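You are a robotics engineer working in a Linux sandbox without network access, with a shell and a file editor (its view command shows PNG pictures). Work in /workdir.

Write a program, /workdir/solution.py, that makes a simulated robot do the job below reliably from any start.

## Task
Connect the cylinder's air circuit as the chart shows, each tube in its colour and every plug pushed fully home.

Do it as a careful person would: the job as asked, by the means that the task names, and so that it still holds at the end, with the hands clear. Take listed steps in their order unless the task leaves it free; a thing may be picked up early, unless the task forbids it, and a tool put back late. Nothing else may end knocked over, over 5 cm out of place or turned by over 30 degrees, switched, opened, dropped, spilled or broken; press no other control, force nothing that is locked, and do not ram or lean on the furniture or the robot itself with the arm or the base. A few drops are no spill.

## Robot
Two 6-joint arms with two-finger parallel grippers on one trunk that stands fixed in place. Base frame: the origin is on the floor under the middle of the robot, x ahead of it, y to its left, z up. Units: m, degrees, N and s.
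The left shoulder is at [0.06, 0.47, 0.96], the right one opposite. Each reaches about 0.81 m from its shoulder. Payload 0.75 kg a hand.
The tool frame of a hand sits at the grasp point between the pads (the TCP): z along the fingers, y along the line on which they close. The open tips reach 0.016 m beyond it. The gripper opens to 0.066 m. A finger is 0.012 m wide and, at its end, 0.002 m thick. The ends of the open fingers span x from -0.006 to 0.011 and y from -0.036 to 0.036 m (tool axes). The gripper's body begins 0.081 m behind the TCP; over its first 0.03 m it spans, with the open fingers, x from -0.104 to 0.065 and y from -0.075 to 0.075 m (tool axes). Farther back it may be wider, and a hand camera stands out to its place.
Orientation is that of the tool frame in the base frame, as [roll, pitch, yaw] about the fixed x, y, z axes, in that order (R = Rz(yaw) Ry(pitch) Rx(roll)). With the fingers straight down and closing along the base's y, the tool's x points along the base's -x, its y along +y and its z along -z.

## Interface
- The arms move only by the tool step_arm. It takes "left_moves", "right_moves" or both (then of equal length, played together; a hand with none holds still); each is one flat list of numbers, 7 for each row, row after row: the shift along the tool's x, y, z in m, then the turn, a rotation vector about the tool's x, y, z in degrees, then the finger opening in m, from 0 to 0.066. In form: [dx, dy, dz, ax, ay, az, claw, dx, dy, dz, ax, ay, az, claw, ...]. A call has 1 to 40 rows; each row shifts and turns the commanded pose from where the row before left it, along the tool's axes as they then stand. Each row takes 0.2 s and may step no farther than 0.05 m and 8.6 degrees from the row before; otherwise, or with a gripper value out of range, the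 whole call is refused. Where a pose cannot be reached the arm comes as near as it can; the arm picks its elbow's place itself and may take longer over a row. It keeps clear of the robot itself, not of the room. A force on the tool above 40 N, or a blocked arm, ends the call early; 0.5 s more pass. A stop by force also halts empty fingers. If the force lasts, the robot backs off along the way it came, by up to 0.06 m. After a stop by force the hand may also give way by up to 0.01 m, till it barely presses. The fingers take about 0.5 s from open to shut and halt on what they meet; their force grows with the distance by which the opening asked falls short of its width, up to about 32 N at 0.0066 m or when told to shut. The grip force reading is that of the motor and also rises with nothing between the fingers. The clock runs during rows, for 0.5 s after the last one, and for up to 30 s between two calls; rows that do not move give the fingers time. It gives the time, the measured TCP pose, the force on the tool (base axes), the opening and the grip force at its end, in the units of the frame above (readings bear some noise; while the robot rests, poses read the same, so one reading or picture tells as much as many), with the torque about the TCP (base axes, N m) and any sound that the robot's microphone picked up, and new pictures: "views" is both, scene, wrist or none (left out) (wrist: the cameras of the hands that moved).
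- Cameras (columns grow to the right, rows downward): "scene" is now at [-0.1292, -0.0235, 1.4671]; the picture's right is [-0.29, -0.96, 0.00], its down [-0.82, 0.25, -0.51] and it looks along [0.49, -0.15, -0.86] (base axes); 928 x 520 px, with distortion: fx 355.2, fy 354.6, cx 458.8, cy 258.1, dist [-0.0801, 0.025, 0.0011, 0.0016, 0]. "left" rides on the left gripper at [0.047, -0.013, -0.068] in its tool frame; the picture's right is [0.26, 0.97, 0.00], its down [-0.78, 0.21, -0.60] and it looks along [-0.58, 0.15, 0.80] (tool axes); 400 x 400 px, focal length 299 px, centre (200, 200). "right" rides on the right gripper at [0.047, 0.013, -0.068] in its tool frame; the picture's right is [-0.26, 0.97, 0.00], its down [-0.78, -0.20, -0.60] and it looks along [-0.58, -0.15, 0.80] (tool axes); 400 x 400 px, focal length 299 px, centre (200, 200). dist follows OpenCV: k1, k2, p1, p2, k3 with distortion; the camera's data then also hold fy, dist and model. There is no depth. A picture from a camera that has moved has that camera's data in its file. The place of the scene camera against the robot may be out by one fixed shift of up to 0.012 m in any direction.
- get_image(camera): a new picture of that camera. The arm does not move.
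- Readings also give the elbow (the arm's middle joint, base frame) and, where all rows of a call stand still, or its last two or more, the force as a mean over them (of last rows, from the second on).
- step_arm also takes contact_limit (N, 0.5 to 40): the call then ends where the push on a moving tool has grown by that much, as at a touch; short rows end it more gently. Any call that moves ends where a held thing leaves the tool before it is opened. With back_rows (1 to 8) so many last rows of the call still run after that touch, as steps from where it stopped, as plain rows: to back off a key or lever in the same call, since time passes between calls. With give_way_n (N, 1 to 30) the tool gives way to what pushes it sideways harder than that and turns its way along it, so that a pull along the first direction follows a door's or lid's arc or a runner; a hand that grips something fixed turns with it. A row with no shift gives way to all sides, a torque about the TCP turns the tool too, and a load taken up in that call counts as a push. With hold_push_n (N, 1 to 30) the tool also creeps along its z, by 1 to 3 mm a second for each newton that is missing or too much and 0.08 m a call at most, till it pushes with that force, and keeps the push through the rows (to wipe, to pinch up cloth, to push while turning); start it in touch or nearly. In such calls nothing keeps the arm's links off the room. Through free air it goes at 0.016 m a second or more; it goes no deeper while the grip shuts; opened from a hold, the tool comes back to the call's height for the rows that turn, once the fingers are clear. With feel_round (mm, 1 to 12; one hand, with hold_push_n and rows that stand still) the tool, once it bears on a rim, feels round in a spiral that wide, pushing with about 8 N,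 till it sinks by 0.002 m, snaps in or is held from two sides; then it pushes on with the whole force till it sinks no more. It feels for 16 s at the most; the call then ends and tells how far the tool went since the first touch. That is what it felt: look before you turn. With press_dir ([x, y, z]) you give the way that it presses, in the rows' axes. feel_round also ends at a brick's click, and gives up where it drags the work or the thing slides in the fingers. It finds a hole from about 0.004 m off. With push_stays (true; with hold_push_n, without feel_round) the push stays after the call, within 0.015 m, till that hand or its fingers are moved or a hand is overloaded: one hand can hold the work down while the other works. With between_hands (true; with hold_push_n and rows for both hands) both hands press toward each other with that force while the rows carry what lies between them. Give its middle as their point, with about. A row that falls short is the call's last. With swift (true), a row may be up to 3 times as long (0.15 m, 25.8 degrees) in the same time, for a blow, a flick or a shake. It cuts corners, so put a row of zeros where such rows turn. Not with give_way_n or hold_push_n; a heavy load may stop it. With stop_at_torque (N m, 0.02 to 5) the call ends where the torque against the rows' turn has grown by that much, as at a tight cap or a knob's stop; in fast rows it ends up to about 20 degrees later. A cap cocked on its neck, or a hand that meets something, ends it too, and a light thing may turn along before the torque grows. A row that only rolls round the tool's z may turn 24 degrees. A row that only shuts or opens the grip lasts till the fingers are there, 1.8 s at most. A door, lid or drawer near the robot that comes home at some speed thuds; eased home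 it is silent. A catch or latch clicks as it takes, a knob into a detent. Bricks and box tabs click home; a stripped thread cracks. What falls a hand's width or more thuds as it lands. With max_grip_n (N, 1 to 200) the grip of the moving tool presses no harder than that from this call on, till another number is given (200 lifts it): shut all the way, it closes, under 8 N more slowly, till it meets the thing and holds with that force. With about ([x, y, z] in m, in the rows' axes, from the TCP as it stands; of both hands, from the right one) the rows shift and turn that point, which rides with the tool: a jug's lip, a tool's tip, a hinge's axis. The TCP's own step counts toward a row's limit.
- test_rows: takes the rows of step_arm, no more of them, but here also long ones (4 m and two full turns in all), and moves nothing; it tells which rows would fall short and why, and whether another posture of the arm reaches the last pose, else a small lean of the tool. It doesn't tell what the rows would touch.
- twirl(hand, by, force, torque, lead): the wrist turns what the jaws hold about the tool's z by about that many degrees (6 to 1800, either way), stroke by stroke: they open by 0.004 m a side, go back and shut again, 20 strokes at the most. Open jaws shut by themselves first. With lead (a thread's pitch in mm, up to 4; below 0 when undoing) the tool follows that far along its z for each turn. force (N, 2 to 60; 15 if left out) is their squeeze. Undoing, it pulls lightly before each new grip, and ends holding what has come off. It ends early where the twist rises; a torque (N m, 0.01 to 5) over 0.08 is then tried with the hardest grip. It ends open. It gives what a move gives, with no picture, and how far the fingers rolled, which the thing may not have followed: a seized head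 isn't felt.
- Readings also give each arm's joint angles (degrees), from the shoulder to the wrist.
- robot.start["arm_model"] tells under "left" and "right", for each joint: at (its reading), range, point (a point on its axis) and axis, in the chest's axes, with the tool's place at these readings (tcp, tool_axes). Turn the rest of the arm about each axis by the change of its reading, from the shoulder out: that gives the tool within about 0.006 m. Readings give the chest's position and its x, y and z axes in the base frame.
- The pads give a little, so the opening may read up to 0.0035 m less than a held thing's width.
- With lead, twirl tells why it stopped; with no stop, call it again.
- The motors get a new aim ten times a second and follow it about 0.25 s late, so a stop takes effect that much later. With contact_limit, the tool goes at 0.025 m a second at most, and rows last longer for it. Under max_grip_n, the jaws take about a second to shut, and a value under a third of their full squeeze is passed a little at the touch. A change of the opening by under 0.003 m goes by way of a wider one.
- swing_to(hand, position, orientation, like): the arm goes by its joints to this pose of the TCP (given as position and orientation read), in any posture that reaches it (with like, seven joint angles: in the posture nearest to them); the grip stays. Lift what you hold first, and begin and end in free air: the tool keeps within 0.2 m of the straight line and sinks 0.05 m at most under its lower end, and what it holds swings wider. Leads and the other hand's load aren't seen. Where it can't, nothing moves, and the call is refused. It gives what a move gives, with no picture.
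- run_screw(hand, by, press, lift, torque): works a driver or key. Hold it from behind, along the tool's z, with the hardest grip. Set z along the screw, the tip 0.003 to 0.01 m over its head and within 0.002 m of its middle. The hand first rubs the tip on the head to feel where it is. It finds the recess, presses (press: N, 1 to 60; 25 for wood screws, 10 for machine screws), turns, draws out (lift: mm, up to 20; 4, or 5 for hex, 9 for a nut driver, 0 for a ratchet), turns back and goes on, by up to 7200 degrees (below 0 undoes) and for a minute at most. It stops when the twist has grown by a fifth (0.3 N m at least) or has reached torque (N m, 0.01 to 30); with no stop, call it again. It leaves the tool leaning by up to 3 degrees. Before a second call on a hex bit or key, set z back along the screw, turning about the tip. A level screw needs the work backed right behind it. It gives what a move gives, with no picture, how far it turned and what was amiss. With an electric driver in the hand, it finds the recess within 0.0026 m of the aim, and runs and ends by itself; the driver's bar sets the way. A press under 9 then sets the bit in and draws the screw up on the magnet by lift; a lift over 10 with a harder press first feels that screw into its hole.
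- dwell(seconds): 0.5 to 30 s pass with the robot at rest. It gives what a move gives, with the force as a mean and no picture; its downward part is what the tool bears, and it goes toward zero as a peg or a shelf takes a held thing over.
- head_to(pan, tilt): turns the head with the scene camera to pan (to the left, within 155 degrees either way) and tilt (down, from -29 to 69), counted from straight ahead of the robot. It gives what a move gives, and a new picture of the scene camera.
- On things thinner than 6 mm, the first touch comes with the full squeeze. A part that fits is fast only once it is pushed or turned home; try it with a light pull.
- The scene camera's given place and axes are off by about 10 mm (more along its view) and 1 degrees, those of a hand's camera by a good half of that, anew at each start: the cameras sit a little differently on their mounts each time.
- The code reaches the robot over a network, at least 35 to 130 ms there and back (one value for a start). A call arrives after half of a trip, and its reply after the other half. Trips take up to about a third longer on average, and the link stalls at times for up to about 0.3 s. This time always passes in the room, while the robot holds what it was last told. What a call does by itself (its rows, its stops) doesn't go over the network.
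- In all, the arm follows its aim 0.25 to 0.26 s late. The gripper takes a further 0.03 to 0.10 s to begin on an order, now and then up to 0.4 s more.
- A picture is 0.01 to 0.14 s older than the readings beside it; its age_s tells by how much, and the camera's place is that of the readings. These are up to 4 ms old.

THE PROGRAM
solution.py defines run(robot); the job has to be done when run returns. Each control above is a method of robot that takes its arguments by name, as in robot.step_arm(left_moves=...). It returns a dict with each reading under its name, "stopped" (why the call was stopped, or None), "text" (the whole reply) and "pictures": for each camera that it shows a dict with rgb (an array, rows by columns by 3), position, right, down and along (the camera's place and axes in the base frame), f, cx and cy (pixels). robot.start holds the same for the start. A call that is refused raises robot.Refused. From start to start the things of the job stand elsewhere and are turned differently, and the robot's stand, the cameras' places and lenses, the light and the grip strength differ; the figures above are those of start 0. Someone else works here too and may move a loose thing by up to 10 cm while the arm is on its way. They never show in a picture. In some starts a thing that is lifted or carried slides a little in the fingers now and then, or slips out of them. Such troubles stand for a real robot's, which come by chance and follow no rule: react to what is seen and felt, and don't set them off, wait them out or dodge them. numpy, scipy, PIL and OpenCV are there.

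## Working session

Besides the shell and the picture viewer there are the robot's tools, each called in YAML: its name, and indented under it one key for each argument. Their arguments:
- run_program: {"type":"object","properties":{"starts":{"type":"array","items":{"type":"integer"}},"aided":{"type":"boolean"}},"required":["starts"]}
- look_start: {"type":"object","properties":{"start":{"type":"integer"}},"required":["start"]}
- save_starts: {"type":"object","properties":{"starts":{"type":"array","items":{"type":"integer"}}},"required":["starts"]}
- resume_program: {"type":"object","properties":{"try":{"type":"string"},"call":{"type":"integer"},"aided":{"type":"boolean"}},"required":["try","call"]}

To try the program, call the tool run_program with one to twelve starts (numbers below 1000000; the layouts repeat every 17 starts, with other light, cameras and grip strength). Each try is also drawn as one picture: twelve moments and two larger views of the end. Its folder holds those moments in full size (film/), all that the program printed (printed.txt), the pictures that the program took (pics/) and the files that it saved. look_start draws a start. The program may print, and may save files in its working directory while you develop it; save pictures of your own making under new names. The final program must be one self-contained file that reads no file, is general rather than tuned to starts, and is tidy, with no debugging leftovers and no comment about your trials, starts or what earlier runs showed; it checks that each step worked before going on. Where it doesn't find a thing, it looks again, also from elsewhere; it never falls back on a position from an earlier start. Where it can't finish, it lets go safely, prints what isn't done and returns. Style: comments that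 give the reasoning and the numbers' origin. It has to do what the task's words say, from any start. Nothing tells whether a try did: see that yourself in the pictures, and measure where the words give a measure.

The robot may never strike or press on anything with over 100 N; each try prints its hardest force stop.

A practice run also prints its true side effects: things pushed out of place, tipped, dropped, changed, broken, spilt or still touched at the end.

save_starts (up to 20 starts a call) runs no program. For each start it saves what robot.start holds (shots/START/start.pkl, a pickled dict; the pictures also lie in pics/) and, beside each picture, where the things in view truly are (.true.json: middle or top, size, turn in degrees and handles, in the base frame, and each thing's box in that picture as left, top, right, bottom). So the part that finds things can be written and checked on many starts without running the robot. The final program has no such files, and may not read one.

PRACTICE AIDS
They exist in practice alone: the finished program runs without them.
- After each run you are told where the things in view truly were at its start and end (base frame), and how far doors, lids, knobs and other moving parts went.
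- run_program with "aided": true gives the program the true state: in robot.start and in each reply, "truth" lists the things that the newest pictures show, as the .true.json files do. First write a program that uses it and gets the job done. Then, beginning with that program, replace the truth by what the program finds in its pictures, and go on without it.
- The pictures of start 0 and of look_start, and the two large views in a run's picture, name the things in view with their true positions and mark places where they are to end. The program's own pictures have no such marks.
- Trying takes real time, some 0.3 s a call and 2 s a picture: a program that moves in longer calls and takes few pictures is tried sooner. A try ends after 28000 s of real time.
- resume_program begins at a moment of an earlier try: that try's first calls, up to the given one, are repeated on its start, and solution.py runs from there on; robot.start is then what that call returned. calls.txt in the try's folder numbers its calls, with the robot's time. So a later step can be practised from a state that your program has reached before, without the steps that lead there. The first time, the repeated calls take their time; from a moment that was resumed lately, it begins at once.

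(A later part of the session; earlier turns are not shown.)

run_program:
  starts: [134,135,136,137,138,139,140,141,142,143,144,145]

```text
start 134: the program ran to its end; ended at 848 s after 447 calls; force stops 0; side effects: none; picture: runs/034_start134/film.png
truly, at the start (base frame, m): blue air tube middle [0.339, 0.264, 0.743]; blue tube plug middle [0.28, 0.169, 0.746], turned -19.0 degrees; blue tube plug middle [0.329, 0.152, 0.746], turned -19.0 degrees; blue air tube middle [0.592, -0.423, 0.743]; blue tube plug middle [0.525, -0.333, 0.746], turned 23.0 degrees; blue tube plug middle [0.573, -0.313, 0.746], turned 23.0 degrees; yellow air tube middle [0.385, -0.431, 0.743]; yellow tube plug middle [0.328, -0.334, 0.746], turned 17.0 degrees; yellow tube plug middle [0.378, -0.319, 0.746], turned 17.0 degrees; red air tube middle [0.511, 0.304, 0.743]; red tube plug middle [0.49, 0.194, 0.746], turned 3.0 degrees; red tube plug middle [0.542, 0.196, 0.746], turned 3.0 degrees; red air tube middle [0.421, 0.3, 0.743]; red tube plug middle [0.387, 0.194, 0.746], turned -5.0 degrees; red tube plug middle [0.439, 0.189, 0.746], turned -5.0 degrees; circuit chart middle [0.694, 0.007, 0.873], turned -84.0 degrees
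truly, at the end (base frame, m): blue air tube middle [0.429, 0.064, 0.8]; blue tube plug middle [0.431, 0.02, 0.799], turned 144.0 degrees; blue tube plug middle [0.346, 0.04, 0.799], turned -142.0 degrees; blue air tube middle [0.37, -0.113, 0.813]; blue tube plug middle [0.355, -0.188, 0.799], turned 51.0 degrees; blue tube plug middle [0.346, -0.01, 0.799], turned 12.0 degrees; yellow air tube middle [0.417, -0.129, 0.831]; yellow tube plug middle [0.381, -0.124, 0.799], turned 76.0 degrees; yellow tube plug middle [0.431, -0.022, 0.799], turned 12.0 degrees; red air tube middle [0.487, -0.078, 0.801]; red tube plug middle [0.407, -0.166, 0.799], turned 149.0 degrees; red tube plug middle [0.521, -0.055, 0.799], turned 135.0 degrees; red air tube middle [0.474, -0.199, 0.798]; red tube plug middle [0.407, -0.212, 0.799], turned -120.0 degrees; red tube plug middle [0.521, -0.175, 0.799], turned 87.0 degrees

start 135: the program ran to its end; ended at 1064 s after 552 calls; force stops 0; side effects: none; picture: runs/034_start135/film.png
truly, at the start (base frame, m): blue air tube middle [0.339, 0.461, 0.743]; blue tube plug middle [0.299, 0.357, 0.746], turned -8.0 degrees; blue tube plug middle [0.35, 0.35, 0.746], turned -8.0 degrees; blue air tube middle [0.521, -0.22, 0.743]; blue tube plug middle [0.506, -0.109, 0.746], turned -5.0 degrees; blue tube plug middle [0.557, -0.114, 0.746], turned -5.0 degrees; yellow air tube middle [0.41, -0.214, 0.743]; yellow tube plug middle [0.353, -0.117, 0.746], turned 17.0 degrees; yellow tube plug middle [0.403, -0.102, 0.746], turned 17.0 degrees; red air tube middle [0.534, 0.514, 0.743]; red tube plug middle [0.487, 0.413, 0.746], turned -12.0 degrees; red tube plug middle [0.538, 0.402, 0.746], turned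 -12.0 degrees; red air tube middle [0.411, 0.514, 0.743]; red tube plug middle [0.39, 0.404, 0.746], turned 2.0 degrees; red tube plug middle [0.442, 0.406, 0.746], turned 2.0 degrees; circuit chart middle [0.71, 0.208, 0.873], turned -83.0 degrees
truly, at the end (base frame, m): blue air tube middle [0.42, 0.268, 0.799]; blue tube plug middle [0.431, 0.22, 0.799], turned 163.0 degrees; blue tube plug middle [0.346, 0.24, 0.799], turned -114.0 degrees; blue air tube middle [0.384, 0.089, 0.834]; blue tube plug middle [0.355, 0.012, 0.799], turned 76.0 degrees; blue tube plug middle [0.346, 0.19, 0.799], turned -88.0 degrees; yellow air tube middle [0.403, 0.096, 0.836]; yellow tube plug middle [0.381, 0.076, 0.799], turned 75.0 degrees; yellow tube plug middle [0.431, 0.178, 0.799], turned 36.0 degrees; red air tube middle [0.483, 0.106, 0.808]; red tube plug middle [0.521, 0.145, 0.799], turned 175.0 degrees; red tube plug middle [0.407, 0.034, 0.799], turned 174.0 degrees; red air tube middle [0.467, -0.008, 0.801]; red tube plug middle [0.521, 0.025, 0.799], turned 129.0 degrees; red tube plug middle [0.407, -0.012, 0.799], turned 94.0 degrees

start 136: the program ran to its end; ended at 783 s after 418 calls; force stops 0; side effects: none; picture: runs/034_start136/film.png
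truly, at the start (base frame, m): blue air tube middle [0.377, 0.332, 0.743]; blue tube plug middle [0.369, 0.221, 0.746], turned 9.0 degrees; blue tube plug middle [0.421, 0.229, 0.746], turned 9.0 degrees; blue air tube middle [0.67, -0.38, 0.743]; blue tube plug middle [0.611, -0.284, 0.746], turned 18.0 degrees; blue tube plug middle [0.661, -0.268, 0.746], turned 18.0 degrees; yellow air tube middle [0.446, -0.365, 0.743]; yellow tube plug middle [0.44, -0.253, 0.746], turned -10.0 degrees; yellow tube plug middle [0.491, -0.262, 0.746], turned -10.0 degrees; red air tube middle [0.687, 0.344, 0.743]; red tube plug middle [0.65, 0.238, 0.746], turned -6.0 degrees; red tube plug middle [0.701, 0.232, 0.746], turned -6.0 degrees; red air tube middle [0.535, 0.359, 0.743]; red tube plug middle [0.503, 0.252, 0.746], turned -4.0 degrees; red tube plug middle [0.555, 0.249, 0.746], turned -4.0 degrees
truly, at the end (base frame, m): blue air tube middle [0.525, 0.116, 0.8]; blue tube plug middle [0.531, 0.07, 0.799], turned 143.0 degrees; blue tube plug middle [0.446, 0.09, 0.799], turned -135.0 degrees; blue air tube middle [0.485, -0.074, 0.831]; blue tube plug middle [0.455, -0.138, 0.799], turned 57.0 degrees; blue tube plug middle [0.446, 0.04, 0.799], turned 35.0 degrees; yellow air tube middle [0.504, -0.048, 0.82]; yellow tube plug middle [0.481, -0.074, 0.799], turned 87.0 degrees; yellow tube plug middle [0.531, 0.028, 0.799], turned 79.0 degrees; red air tube middle [0.598, -0.07, 0.813]; red tube plug middle [0.621, -0.005, 0.799], turned 156.0 degrees; red tube plug middle [0.507, -0.116, 0.799], turned 124.0 degrees; red air tube middle [0.569, -0.157, 0.796]; red tube plug middle [0.507, -0.162, 0.799], turned -99.0 degrees; red tube plug middle [0.621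, -0.125, 0.799], turned 29.0 degrees

start 137: the program ran to its end; ended at 796 s after 439 calls; force stops 0; side effects: none; picture: runs/034_start137/film.png
truly, at the start (base frame, m): blue air tube middle [0.417, 0.315, 0.743]; blue tube plug middle [0.346, 0.229, 0.746], turned -26.0 degrees; blue tube plug middle [0.392, 0.206, 0.746], turned -26.0 degrees; blue air tube middle [0.665, -0.395, 0.743]; blue tube plug middle [0.656, -0.283, 0.746], turned -9.0 degrees; blue tube plug middle [0.707, -0.291, 0.746], turned -9.0 degrees; yellow air tube middle [0.574, -0.368, 0.743]; yellow tube plug middle [0.494, -0.289, 0.746], turned 32.0 degrees; yellow tube plug middle [0.538, -0.262, 0.746], turned 32.0 degrees; red air tube middle [0.662, 0.316, 0.743]; red tube plug middle [0.605, 0.22, 0.746], turned -17.0 degrees; red tube plug middle [0.655, 0.204, 0.746], turned -17.0 degrees; red air tube middle [0.511, 0.36, 0.743]; red tube plug middle [0.497, 0.249, 0.746], turned 6.0 degrees; red tube plug middle [0.549, 0.255, 0.746], turned 6.0 degrees
truly, at the end (base frame, m): blue air tube middle [0.533, 0.114, 0.802]; blue tube plug middle [0.446, 0.09, 0.799], turned 140.0 degrees; blue tube plug middle [0.531, 0.07, 0.799], turned 167.0 degrees; blue air tube middle [0.499, -0.058, 0.843]; blue tube plug middle [0.455, -0.138, 0.799], turned 61.0 degrees; blue tube plug middle [0.446, 0.04, 0.799], turned 12.0 degrees; yellow air tube middle [0.515, -0.055, 0.819]; yellow tube plug middle [0.481, -0.074, 0.799], turned 89.0 degrees; yellow tube plug middle [0.531, 0.028, 0.799], turned 36.0 degrees; red air tube middle [0.596, -0.063, 0.809]; red tube plug middle [0.621, -0.005, 0.799], turned 165.0 degrees; red tube plug middle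 [0.507, -0.116, 0.799], turned 150.0 degrees; red air tube middle [0.6, -0.178, 0.807]; red tube plug middle [0.621, -0.125, 0.799], turned 50.0 degrees; red tube plug middle [0.507, -0.162, 0.799], turned 88.0 degrees

start 138: the program ran to its end; ended at 759 s after 399 calls; force stops 0; side effects: none; picture: runs/034_start138/film.png
truly, at the start (base frame, m): blue air tube middle [0.313, 0.398, 0.743]; blue tube plug middle [0.313, 0.286, 0.746], turned 13.0 degrees; blue tube plug middle [0.364, 0.299, 0.746], turned 13.0 degrees; blue air tube middle [0.692, -0.287, 0.743]; blue tube plug middle [0.62, -0.2, 0.746], turned 26.0 degrees; blue tube plug middle [0.667, -0.178, 0.746], turned 26.0 degrees; yellow air tube middle [0.439, -0.347, 0.743]; yellow tube plug middle [0.455, -0.236, 0.746], turned -22.0 degrees; yellow tube plug middle [0.503, -0.256, 0.746], turned -22.0 degrees; red air tube middle [0.584, 0.408, 0.743]; red tube plug middle [0.557, 0.299, 0.746], turned -1.0 degrees; red tube plug middle [0.609, 0.298, 0.746], turned -1.0 degrees; red air tube middle [0.496, 0.363, 0.743]; red tube plug middle [0.459, 0.258, 0.746], turned -6.0 degrees; red tube plug middle [0.511, 0.252, 0.746], turned -6.0 degrees
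truly, at the end (base frame, m): blue air tube middle [0.463, 0.167, 0.795]; blue tube plug middle [0.481, 0.12, 0.799], turned 148.0 degrees; blue tube plug middle [0.396, 0.14, 0.799], turned -137.0 degrees; blue air tube middle [0.436, -0.029, 0.831]; blue tube plug middle [0.405, -0.088, 0.799], turned 64.0 degrees; blue tube plug middle [0.396, 0.09, 0.799], turned 18.0 degrees; yellow air tube middle [0.488, -0.021, 0.838]; yellow tube plug middle [0.481, 0.078, 0.799], turned 119.0 degrees; yellow tube plug middle [0.431, -0.024, 0.799], turned 68.0 degrees; red air tube middle [0.533, -0.008, 0.805]; red tube plug middle [0.571, 0.045, 0.799], turned 143.0 degrees; red tube plug middle [0.457, -0.066, 0.799], turned 134.0 degrees; red air tube middle [0.507, -0.093, 0.796]; red tube plug middle [0.457, -0.112, 0.799], turned -88.0 degrees; red tube plug middle [0.571, -0.075, 0.799], turned 62.0 degrees

start 139: the program ran to its end; ended at 912 s after 473 calls; force stops 0; side effects: none; picture: runs/034_start139/film.png
truly, at the start (base frame, m): blue air tube middle [0.389, 0.521, 0.744]; blue tube plug middle [0.353, 0.415, 0.746], turned -5.0 degrees; blue tube plug middle [0.405, 0.41, 0.746], turned -5.0 degrees; blue air tube middle [0.609, -0.223, 0.743]; blue tube plug middle [0.548, -0.128, 0.746], turned 20.0 degrees; blue tube plug middle [0.597, -0.111, 0.746], turned 20.0 degrees; yellow air tube middle [0.438, -0.229, 0.743]; yellow tube plug middle [0.362, -0.147, 0.746], turned 29.0 degrees; yellow tube plug middle [0.407, -0.121, 0.746], turned 29.0 degrees; red air tube middle [0.601, 0.501, 0.743]; red tube plug middle [0.551, 0.4, 0.746], turned -13.0 degrees; red tube plug middle [0.602, 0.388, 0.746], turned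 -13.0 degrees; red air tube middle [0.406, 0.452, 0.743]; red tube plug middle [0.373, 0.344, 0.746], turned -4.0 degrees; red tube plug middle [0.425, 0.341, 0.746], turned -4.0 degrees
truly, at the end (base frame, m): blue air tube middle [0.467, 0.265, 0.797]; blue tube plug middle [0.481, 0.22, 0.799], turned 160.0 degrees; blue tube plug middle [0.396, 0.24, 0.799], turned -79.0 degrees; blue air tube middle [0.442, 0.075, 0.831]; blue tube plug middle [0.405, 0.012, 0.799], turned 56.0 degrees; blue tube plug middle [0.396, 0.19, 0.799], turned 44.0 degrees; yellow air tube middle [0.475, 0.159, 0.82]; yellow tube plug middle [0.481, 0.178, 0.799], turned 161.0 degrees; yellow tube plug middle [0.431, 0.076, 0.799], turned 165.0 degrees; red air tube middle [0.528, 0.116, 0.8]; red tube plug middle [0.457, 0.034, 0.799], turned 44.0 degrees; red tube plug middle [0.571, 0.145, 0.799], turned 176.0 degrees; red air tube middle [0.516, 0.008, 0.809]; red tube plug middle [0.571, 0.025, 0.799], turned 156.0 degrees; red tube plug middle [0.457, -0.012, 0.799], turned 85.0 degrees

start 140: the program ran to its end; ended at 1475 s after 788 calls; force stops 1, the hardest at 40 N; side effects: none; picture: runs/034_start140/film.png
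truly, at the start (base frame, m): blue air tube middle [0.35, 0.413, 0.743]; blue tube plug middle [0.284, 0.323, 0.746], turned -23.0 degrees; blue tube plug middle [0.332, 0.303, 0.746], turned -23.0 degrees; blue air tube middle [0.639, -0.286, 0.743]; blue tube plug middle [0.614, -0.177, 0.746], turned -1.0 degrees; blue tube plug middle [0.666, -0.177, 0.746], turned -1.0 degrees; yellow air tube middle [0.49, -0.309, 0.743]; yellow tube plug middle [0.431, -0.214, 0.746], turned 18.0 degrees; yellow tube plug middle [0.48, -0.197, 0.746], turned 18.0 degrees; red air tube middle [0.547, 0.444, 0.743]; red tube plug middle [0.536, 0.332, 0.746], turned 8.0 degrees; red tube plug middle [0.588, 0.34, 0.746], turned 8.0 degrees; red air tube middle [0.469, 0.426, 0.743]; red tube plug middle [0.429, 0.321, 0.746], turned -7.0 degrees; red tube plug middle [0.481, 0.314, 0.746], turned -7.0 degrees; circuit chart middle [0.765, 0.12, 0.873], turned -94.0 degrees
truly, at the end (base frame, m): blue air tube middle [0.467, 0.22, 0.797]; blue tube plug middle [0.481, 0.17, 0.799], turned -180.0 degrees; blue tube plug middle [0.395, 0.19, 0.799], turned -128.0 degrees; blue air tube middle [0.37, 0.058, 0.803]; blue tube plug middle [0.405, -0.038, 0.799], turned -91.0 degrees; blue tube plug middle [0.396, 0.14, 0.799], turned 77.0 degrees; yellow air tube middle [0.448, 0.046, 0.801]; yellow tube plug middle [0.431, 0.026, 0.801], turned 73.0 degrees; yellow tube plug middle [0.481, 0.128, 0.799], turned 83.0 degrees; red air tube middle [0.518, -0.018, 0.797]; red tube plug middle [0.571, -0.025, 0.799], turned 66.0 degrees; red tube plug middle [0.457, -0.062, 0.799], turned -118.0 degrees; red air tube middle [0.542, 0.033, 0.813]; red tube plug middle [0.571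, 0.095, 0.799], turned -168.0 degrees; red tube plug middle [0.457, -0.016, 0.799], turned 165.0 degrees

start 141: the program ran to its end; ended at 749 s after 392 calls; force stops 0; side effects: none; picture: runs/034_start141/film.png
truly, at the start (base frame, m): blue air tube middle [0.325, 0.364, 0.743]; blue tube plug middle [0.291, 0.258, 0.746], turned -4.0 degrees; blue tube plug middle [0.343, 0.254, 0.746], turned -4.0 degrees; blue air tube middle [0.504, -0.334, 0.743]; blue tube plug middle [0.504, -0.222, 0.746], turned -13.0 degrees; blue tube plug middle [0.554, -0.234, 0.746], turned -13.0 degrees; yellow air tube middle [0.337, -0.356, 0.743]; yellow tube plug middle [0.35, -0.245, 0.746], turned -20.0 degrees; yellow tube plug middle [0.399, -0.262, 0.746], turned -20.0 degrees; red air tube middle [0.614, 0.35, 0.743]; red tube plug middle [0.568, 0.248, 0.746], turned -11.0 degrees; red tube plug middle [0.619, 0.238, 0.746], turned -11.0 degrees; red air tube middle [0.425, 0.384, 0.743]; red tube plug middle [0.417, 0.272, 0.746], turned 10.0 degrees; red tube plug middle [0.469, 0.281, 0.746], turned 10.0 degrees; circuit chart middle [0.695, -0.018, 0.873], turned -94.0 degrees
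truly, at the end (base frame, m): blue air tube middle [0.426, 0.164, 0.803]; blue tube plug middle [0.431, 0.12, 0.8], turned 144.0 degrees; blue tube plug middle [0.346, 0.14, 0.799], turned -142.0 degrees; blue air tube middle [0.379, -0.025, 0.825]; blue tube plug middle [0.355, -0.088, 0.799], turned 92.0 degrees; blue tube plug middle [0.346, 0.09, 0.799], turned 47.0 degrees; yellow air tube middle [0.402, 0.0, 0.82]; yellow tube plug middle [0.381, -0.024, 0.799], turned 71.0 degrees; yellow tube plug middle [0.431, 0.079, 0.799], turned 84.0 degrees; red air tube middle [0.452, 0.003, 0.804]; red tube plug middle [0.521, 0.045, 0.799], turned 178.0 degrees; red tube plug middle [0.407, -0.066, 0.8], turned 147.0 degrees; red air tube middle [0.457, -0.09, 0.797]; red tube plug middle [0.407, -0.112, 0.799], turned -87.0 degrees; red tube plug middle [0.521, -0.075, 0.799], turned 83.0 degrees

start 142: the program ran to its end; ended at 910 s after 458 calls; force stops 0; side effects: none; picture: runs/034_start142/film.png
truly, at the start (base frame, m): blue air tube middle [0.346, 0.346, 0.744]; blue tube plug middle [0.295, 0.247, 0.746], turned -15.0 degrees; blue tube plug middle [0.346, 0.233, 0.747], turned -11.0 degrees; blue air tube middle [0.53, -0.425, 0.743]; blue tube plug middle [0.488, -0.321, 0.746], turned 8.0 degrees; blue tube plug middle [0.54, -0.313, 0.746], turned 8.0 degrees; yellow air tube middle [0.39, -0.395, 0.743]; yellow tube plug middle [0.387, -0.283, 0.746], turned -12.0 degrees; yellow tube plug middle [0.438, -0.294, 0.746], turned -12.0 degrees; red air tube middle [0.481, 0.316, 0.743]; red tube plug middle [0.526, 0.213, 0.746], turned 36.0 degrees; red tube plug middle [0.567, 0.244, 0.746], turned 36.0 degrees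; red air tube middle [0.387, 0.314, 0.744]; red tube plug middle [0.427, 0.206, 0.746], turned 29.0 degrees; red tube plug middle [0.466, 0.238, 0.746], turned 30.0 degrees; circuit chart middle [0.734, -0.16, 0.873], turned -88.0 degrees
truly, at the end (base frame, m): blue air tube middle [0.424, 0.109, 0.798]; blue tube plug middle [0.431, 0.07, 0.799], turned 151.0 degrees; blue tube plug middle [0.346, 0.09, 0.799], turned -38.0 degrees; blue air tube middle [0.387, -0.065, 0.823]; blue tube plug middle [0.355, -0.138, 0.799], turned 69.0 degrees; blue tube plug middle [0.346, 0.04, 0.799], turned 46.0 degrees; yellow air tube middle [0.435, -0.019, 0.803]; yellow tube plug middle [0.381, -0.074, 0.799], turned 97.0 degrees; yellow tube plug middle [0.431, 0.028, 0.799], turned 40.0 degrees; red air tube middle [0.457, -0.146, 0.797]; red tube plug middle [0.407, -0.162, 0.799], turned -81.0 degrees; red tube plug middle [0.521, -0.125, 0.799], turned 86.0 degrees; red air tube middle [0.438, -0.044, 0.801]; red tube plug middle [0.521, -0.005, 0.799], turned 153.0 degrees; red tube plug middle [0.407, -0.116, 0.799], turned 129.0 degrees

start 143: the program ran to its end; ended at 809 s after 433 calls; force stops 0; side effects: none; picture: runs/034_start143/film.png
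truly, at the start (base frame, m): blue air tube middle [0.328, 0.333, 0.744]; blue tube plug middle [0.272, 0.236, 0.746], turned -13.0 degrees; blue tube plug middle [0.322, 0.222, 0.746], turned -18.0 degrees; blue air tube middle [0.464, -0.399, 0.743]; blue tube plug middle [0.494, -0.291, 0.746], turned -29.0 degrees; blue tube plug middle [0.539, -0.316, 0.746], turned -29.0 degrees; yellow air tube middle [0.352, -0.393, 0.743]; yellow tube plug middle [0.339, -0.282, 0.746], turned -7.0 degrees; yellow tube plug middle [0.391, -0.288, 0.746], turned -7.0 degrees; red air tube middle [0.569, 0.32, 0.743]; red tube plug middle [0.502, 0.23, 0.746], turned -24.0 degrees; red tube plug middle [0.55, 0.21, 0.746], turned -24.0 degrees; red air tube middle [0.341, 0.345, 0.745]; red tube plug middle [0.369, 0.236, 0.747], turned 21.0 degrees; red tube plug middle [0.415, 0.261, 0.746], turned 28.0 degrees
truly, at the end (base frame, m): blue air tube middle [0.434, 0.107, 0.803]; blue tube plug middle [0.431, 0.07, 0.799], turned 164.0 degrees; blue tube plug middle [0.346, 0.09, 0.799], turned -147.0 degrees; blue air tube middle [0.382, -0.072, 0.843]; blue tube plug middle [0.355, -0.138, 0.799], turned 82.0 degrees; blue tube plug middle [0.346, 0.04, 0.799], turned 32.0 degrees; yellow air tube middle [0.412, -0.048, 0.837]; yellow tube plug middle [0.381, -0.074, 0.799], turned 98.0 degrees; yellow tube plug middle [0.431, 0.028, 0.799], turned 39.0 degrees; red air tube middle [0.493, -0.06, 0.814]; red tube plug middle [0.521, -0.005, 0.799], turned 156.0 degrees; red tube plug middle [0.407, -0.116, 0.799], turned 130.0 degrees; red air tube middle [0.457, -0.131, 0.797]; red tube plug middle [0.407, -0.162, 0.799], turned -109.0 degrees; red tube plug middle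 [0.521, -0.125, 0.799], turned 97.0 degrees

start 144: the program ran to its end; ended at 711 s after 395 calls; force stops 0; side effects: none; picture: runs/034_start144/film.png
truly, at the start (base frame, m): blue air tube middle [0.341, 0.418, 0.743]; blue tube plug middle [0.303, 0.312, 0.746], turned -6.0 degrees; blue tube plug middle [0.355, 0.307, 0.746], turned -6.0 degrees; blue air tube middle [0.458, -0.356, 0.743]; blue tube plug middle [0.474, -0.245, 0.746], turned -22.0 degrees; blue tube plug middle [0.522, -0.264, 0.746], turned -22.0 degrees; yellow air tube middle [0.376, -0.33, 0.743]; yellow tube plug middle [0.346, -0.222, 0.746], turned 2.0 degrees; yellow tube plug middle [0.398, -0.22, 0.746], turned 2.0 degrees; red air tube middle [0.615, 0.333, 0.743]; red tube plug middle [0.555, 0.242, 0.746], turned -24.0 degrees; red tube plug middle [0.603, 0.221, 0.746], turned -24.0 degrees; red air tube middle [0.476, 0.375, 0.743]; red tube plug middle [0.425, 0.275, 0.746], turned -14.0 degrees; red tube plug middle [0.475, 0.263, 0.746], turned -14.0 degrees; circuit chart middle [0.741, 0.112, 0.873], turned -91.0 degrees
truly, at the end (base frame, m): blue air tube middle [0.413, 0.168, 0.798]; blue tube plug middle [0.431, 0.12, 0.799], turned 163.0 degrees; blue tube plug middle [0.345, 0.14, 0.799], turned -127.0 degrees; blue air tube middle [0.357, -0.026, 0.809]; blue tube plug middle [0.346, 0.09, 0.799], turned 148.0 degrees; blue tube plug middle [0.355, -0.087, 0.799], turned 81.0 degrees; yellow air tube middle [0.405, -0.01, 0.827]; yellow tube plug middle [0.381, -0.024, 0.799], turned 75.0 degrees; yellow tube plug middle [0.431, 0.078, 0.799], turned 79.0 degrees; red air tube middle [0.483, -0.002, 0.809]; red tube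 plug middle [0.521, 0.045, 0.799], turned 178.0 degrees; red tube plug middle [0.407, -0.065, 0.799], turned 158.0 degrees; red air tube middle [0.459, -0.099, 0.797]; red tube plug middle [0.407, -0.112, 0.799], turned -90.0 degrees; red tube plug middle [0.521, -0.075, 0.799], turned 60.0 degrees

start 145: the program ran to its end; ended at 936 s after 508 calls; force stops 0; side effects: none; picture: runs/034_start145/film.png
truly, at the start (base frame, m): blue air tube middle [0.275, 0.32, 0.743]; blue tube plug middle [0.243, 0.213, 0.746], turned -3.0 degrees; blue tube plug middle [0.295, 0.21, 0.746], turned -3.0 degrees; blue air tube middle [0.544, -0.396, 0.743]; blue tube plug middle [0.515, -0.287, 0.746], turned 2.0 degrees; blue tube plug middle [0.567, -0.286, 0.746], turned 2.0 degrees; yellow air tube middle [0.4, -0.36, 0.743]; yellow tube plug middle [0.369, -0.253, 0.746], turned 2.0 degrees; yellow tube plug middle [0.421, -0.251, 0.746], turned 2.0 degrees; red air tube middle [0.601, 0.324, 0.743]; red tube plug middle [0.543, 0.228, 0.746], turned -18.0 degrees; red tube plug middle [0.592, 0.212, 0.746], turned -18.0 degrees; red air tube middle [0.432, 0.355, 0.743]; red tube plug middle [0.417, 0.244, 0.746], turned 6.0 degrees; red tube plug middle [0.469, 0.249, 0.746], turned 6.0 degrees; circuit chart middle [0.741, -0.146, 0.873], turned -87.0 degrees
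truly, at the end (base frame, m): blue air tube middle [0.428, 0.123, 0.809]; blue tube plug middle [0.346, 0.091, 0.799], turned 78.0 degrees; blue tube plug middle [0.431, 0.07, 0.799], turned 147.0 degrees; blue air tube middle [0.376, -0.068, 0.826]; blue tube plug middle [0.355, -0.138, 0.8], turned 94.0 degrees; blue tube plug middle [0.346, 0.04, 0.8], turned 108.0 degrees; yellow air tube middle [0.458, -0.039, 0.808]; yellow tube plug middle [0.431, 0.028, 0.799], turned 92.0 degrees; yellow tube plug middle [0.381, -0.074, 0.799], turned 88.0 degrees; red air tube middle [0.469, -0.054, 0.804]; red tube plug middle [0.521, -0.005, 0.799], turned 142.0 degrees; red tube plug middle [0.407, -0.116, 0.799], turned 126.0 degrees; red air tube middle [0.442, -0.103, 0.802]; red tube plug middle [0.407, -0.162, 0.799], turned -91.0 degrees; red tube plug middle [0.521, -0.125, 0.799], turned 177.0 degrees
```

```bash
cd /workdir; ls runs/034_start140; cat runs/034_start140/printed.txt | tail -30; grep -n -i "stop" runs/034_start140/calls.txt | head -20; cmp solution.py /tmp/final.py && echo same
```

```text
calls.txt
film
film.png
pics
printed.txt
solution.py
same
```

View /workdir/runs/034_start140/film.png

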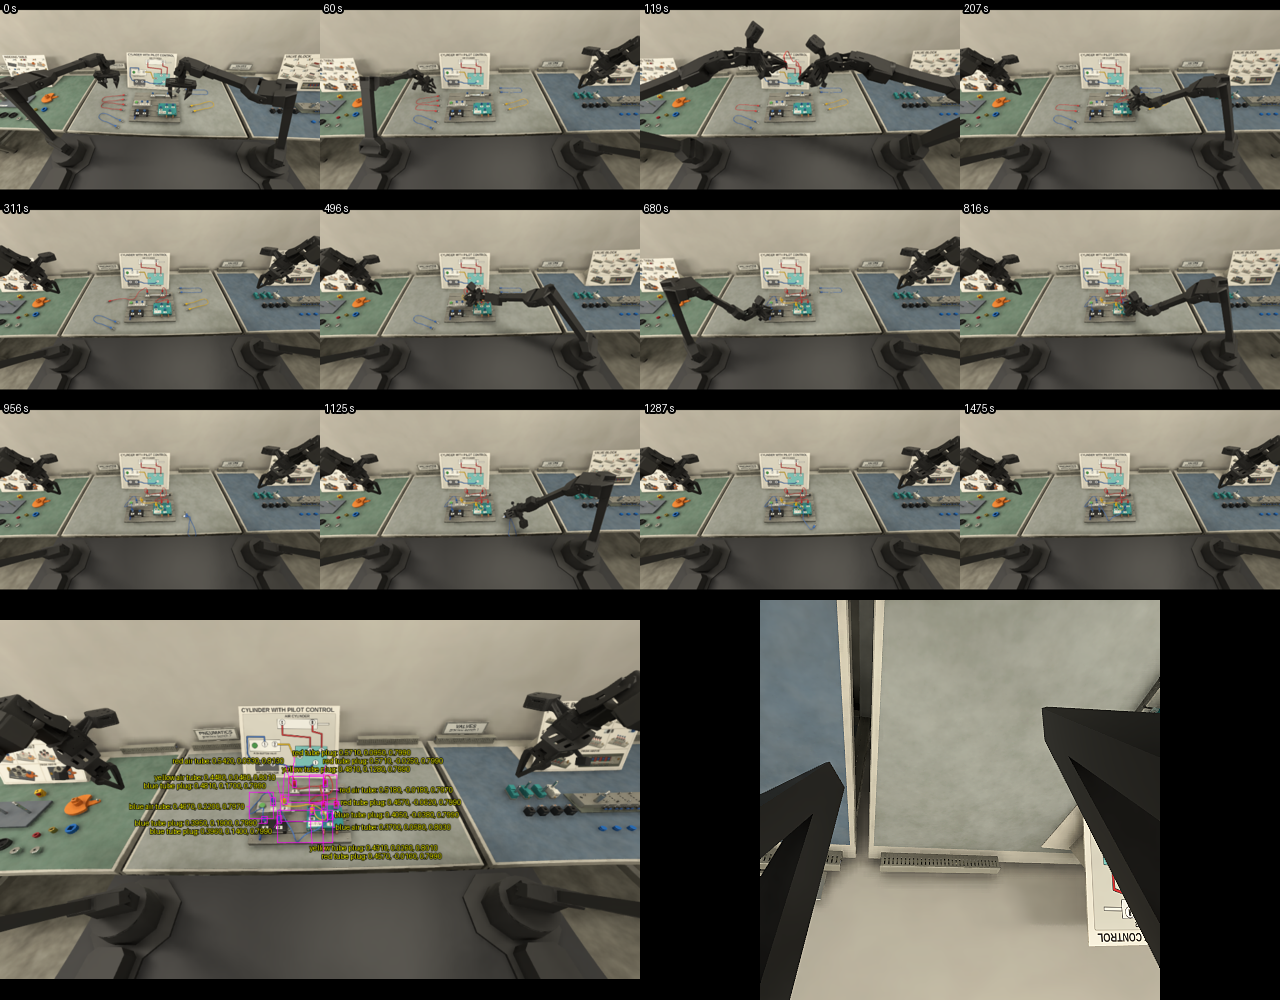

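```bash
cd /workdir; head -5 runs/034_start140/calls.txt | cut -c1-400; wc runs/034_start140/calls.txt; awk '{print $3}' runs/034_start140/calls.txt | sort | uniq -c | sort -rn | head; ls runs/034_start140/film; ls runs/034_start140/pics | wc -l; grep -n "feel_round" runs/034_start140/calls.txt | cut -c1-260
```

```text
1 2.5 s swing_to
2 3.3 s step_arm
3 5.4 s swing_to
4 6.2 s step_arm
5 7.3 s head_to
  788  3152 16799 runs/034_start140/calls.txt
    788 s
00_0s.png
01_60s.png
02_119s.png
03_207s.png
04_311s.png
05_496s.png
06_680s.png
07_816s.png
08_956s.png
09_1125s.png
10_1287s.png
11_1475s.png
318
```

```bash
cd /workdir; wc -l dev/parts/*; grep -n "^def \|^class \|    def " solution.py | sed 's/(.*//' | tr '\n' ' ' | cut -c1-5000
```

```text
    77 dev/parts/10_geometry.py
   280 dev/parts/20_arm.py
   138 dev/parts/30_bench.py
   261 dev/parts/35_plan.py
   474 dev/parts/40_vision.py
   494 dev/parts/50_hand.py
   330 dev/parts/60_job.py
  2054 total
29:def unit 33:def distance 37:def rot_y 42:def rot_z 47:def rot_about 52:def rot_vector 57:def bearing 61:def heading 65:def at_height 69:def angle_between 73:def leaning 93:def forward 104:def inverse 125:def jacobian 135:def with_wrist_fixed 147:class Arm: 155:    def __init__ 165:    def joint_readings 168:    def read 183:    def azimuth_to 186:    def dead_band 191:    def send 216:    def set_fingers 220:    def wait 223:    def rest 228:    def feel_round 236:    def resume 243:    def swing 258:    def follow 275:    def bear 284:        def lead 296:    def path_to 307:    def pursue 317:    def travel 319:        def plan 325:    def creep 330:    def nearby 344:    def settle 396:def sleeve_of 400:def lie_alike 405:def hand_points 410:    def box 425:class Bench: 428:    def __init__ 435:    def port 438: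    def anchor 442:    def seated 446:    def fixed_colour 455:    def height 469:    def near_plug 478:    def is_open_table 486:    def clearance 527:def ways_of 531:def within_reach 537:def seat 548:def approach 565:def plugging_ways 571:def grasp_pose 581:def can_grasp 592:def tight_grasps 599:def best_grasp 607:    def cost 616:def turned 620:def grasp_cost 625:def hanging_pose 631:def landing 636:def over_landing 641:def can_hang 647:def tail_sites 653:    def cost 665:def resting_sites 676:def laying_site 685:def grip_on_tube 692:def tube_grasps 708:def drag_poses 713:    def tethered 732:def best_drag 742:def routes 782:def lookup 788:def edge_normals 793:def edge_pairs 798:class View: 801:    def __init__ 821:    def fill_in 827:    def share 831:    def shares 835:    def away_from 839:    def edges 851:    def project 862:    def shows 865:    def sample 868:    def rays 873:    def pixel_size 877:def climb 893:def camera_shift 902:    def score 910:def marks_match 915:def find_marked 924:def find_chart 930:def fit_board 938:    def score 946:def fit_port 960:    def contrast 990:def refine_board 994:    def places 997:    def misses 1010:def plug_model 1033:def plug_edges 1043:def fit_plug 1052:    def poses 1056:    def colour_step 1061:    def edge_strength 1076:def find_plugs 1109:def find_lying 1113:    def resting_on 1116:    def locate 1128:def find_near 1132:    def locate 1147:def trace_tube 1156:    def misses 1190:def fit_stretch 1195:    def score 1203:def stands_in 1211:def shows_plugged 1216:def gaps_between 1242:class Hand 1245:    def __init__ 1259:    def look 1273:    def carry 1275:        def is_clear 1278:        def plan 1291:    def park 1303:    def study_fingers 1310:    def survey 1327:    def look_over 1337:    def look_round 1347:    def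 see_lying 1359:    def see_held 1370:    def grip 1383:    def let_go 1389:    def draw_back 1394:    def inspect 1403:    def pick 1405:        def pose 1424:    def reach_down 1439:    def drag 1466:    def see_upright 1478:    def take_upright 1491:    def to_tip 1495:    def tip_place 1498:    def slant 1501:    def holds_well 1505:    def plugging_axes 1509:    def hang 1516:    def take_over 1533:    def lay_tail 1539:    def lay_at 1549:    def put_down 1559:    def lookout 1579:    def move_tip 1581:        def plan 1587:    def see_port 1601:    def insert 1626:    def find_bore 1647:    def draw_up 1660:    def push_home 1664:        def push 1679:    def push_again 1707:class Job: 1710:    def __init__ 1719:    def park 1723:    def scene 1734:    def views 1742:    def survey 1771:    def sightings 1788:    def without_loose_tube 1804:    def next_plugs 1814:    def moves 1820:        def add 1839:    def drags 1860:    def with_trace 1879:    def rank 1885:    def choose 1903:    def take 1923:    def make 1937:    def empty_hands 1943:    def settle_doubt 1955:    def advance 1969:    def check_pops 1978:    def unfinished 1981:    def connect_all 1994:    def withdraw 2002:def run 
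```

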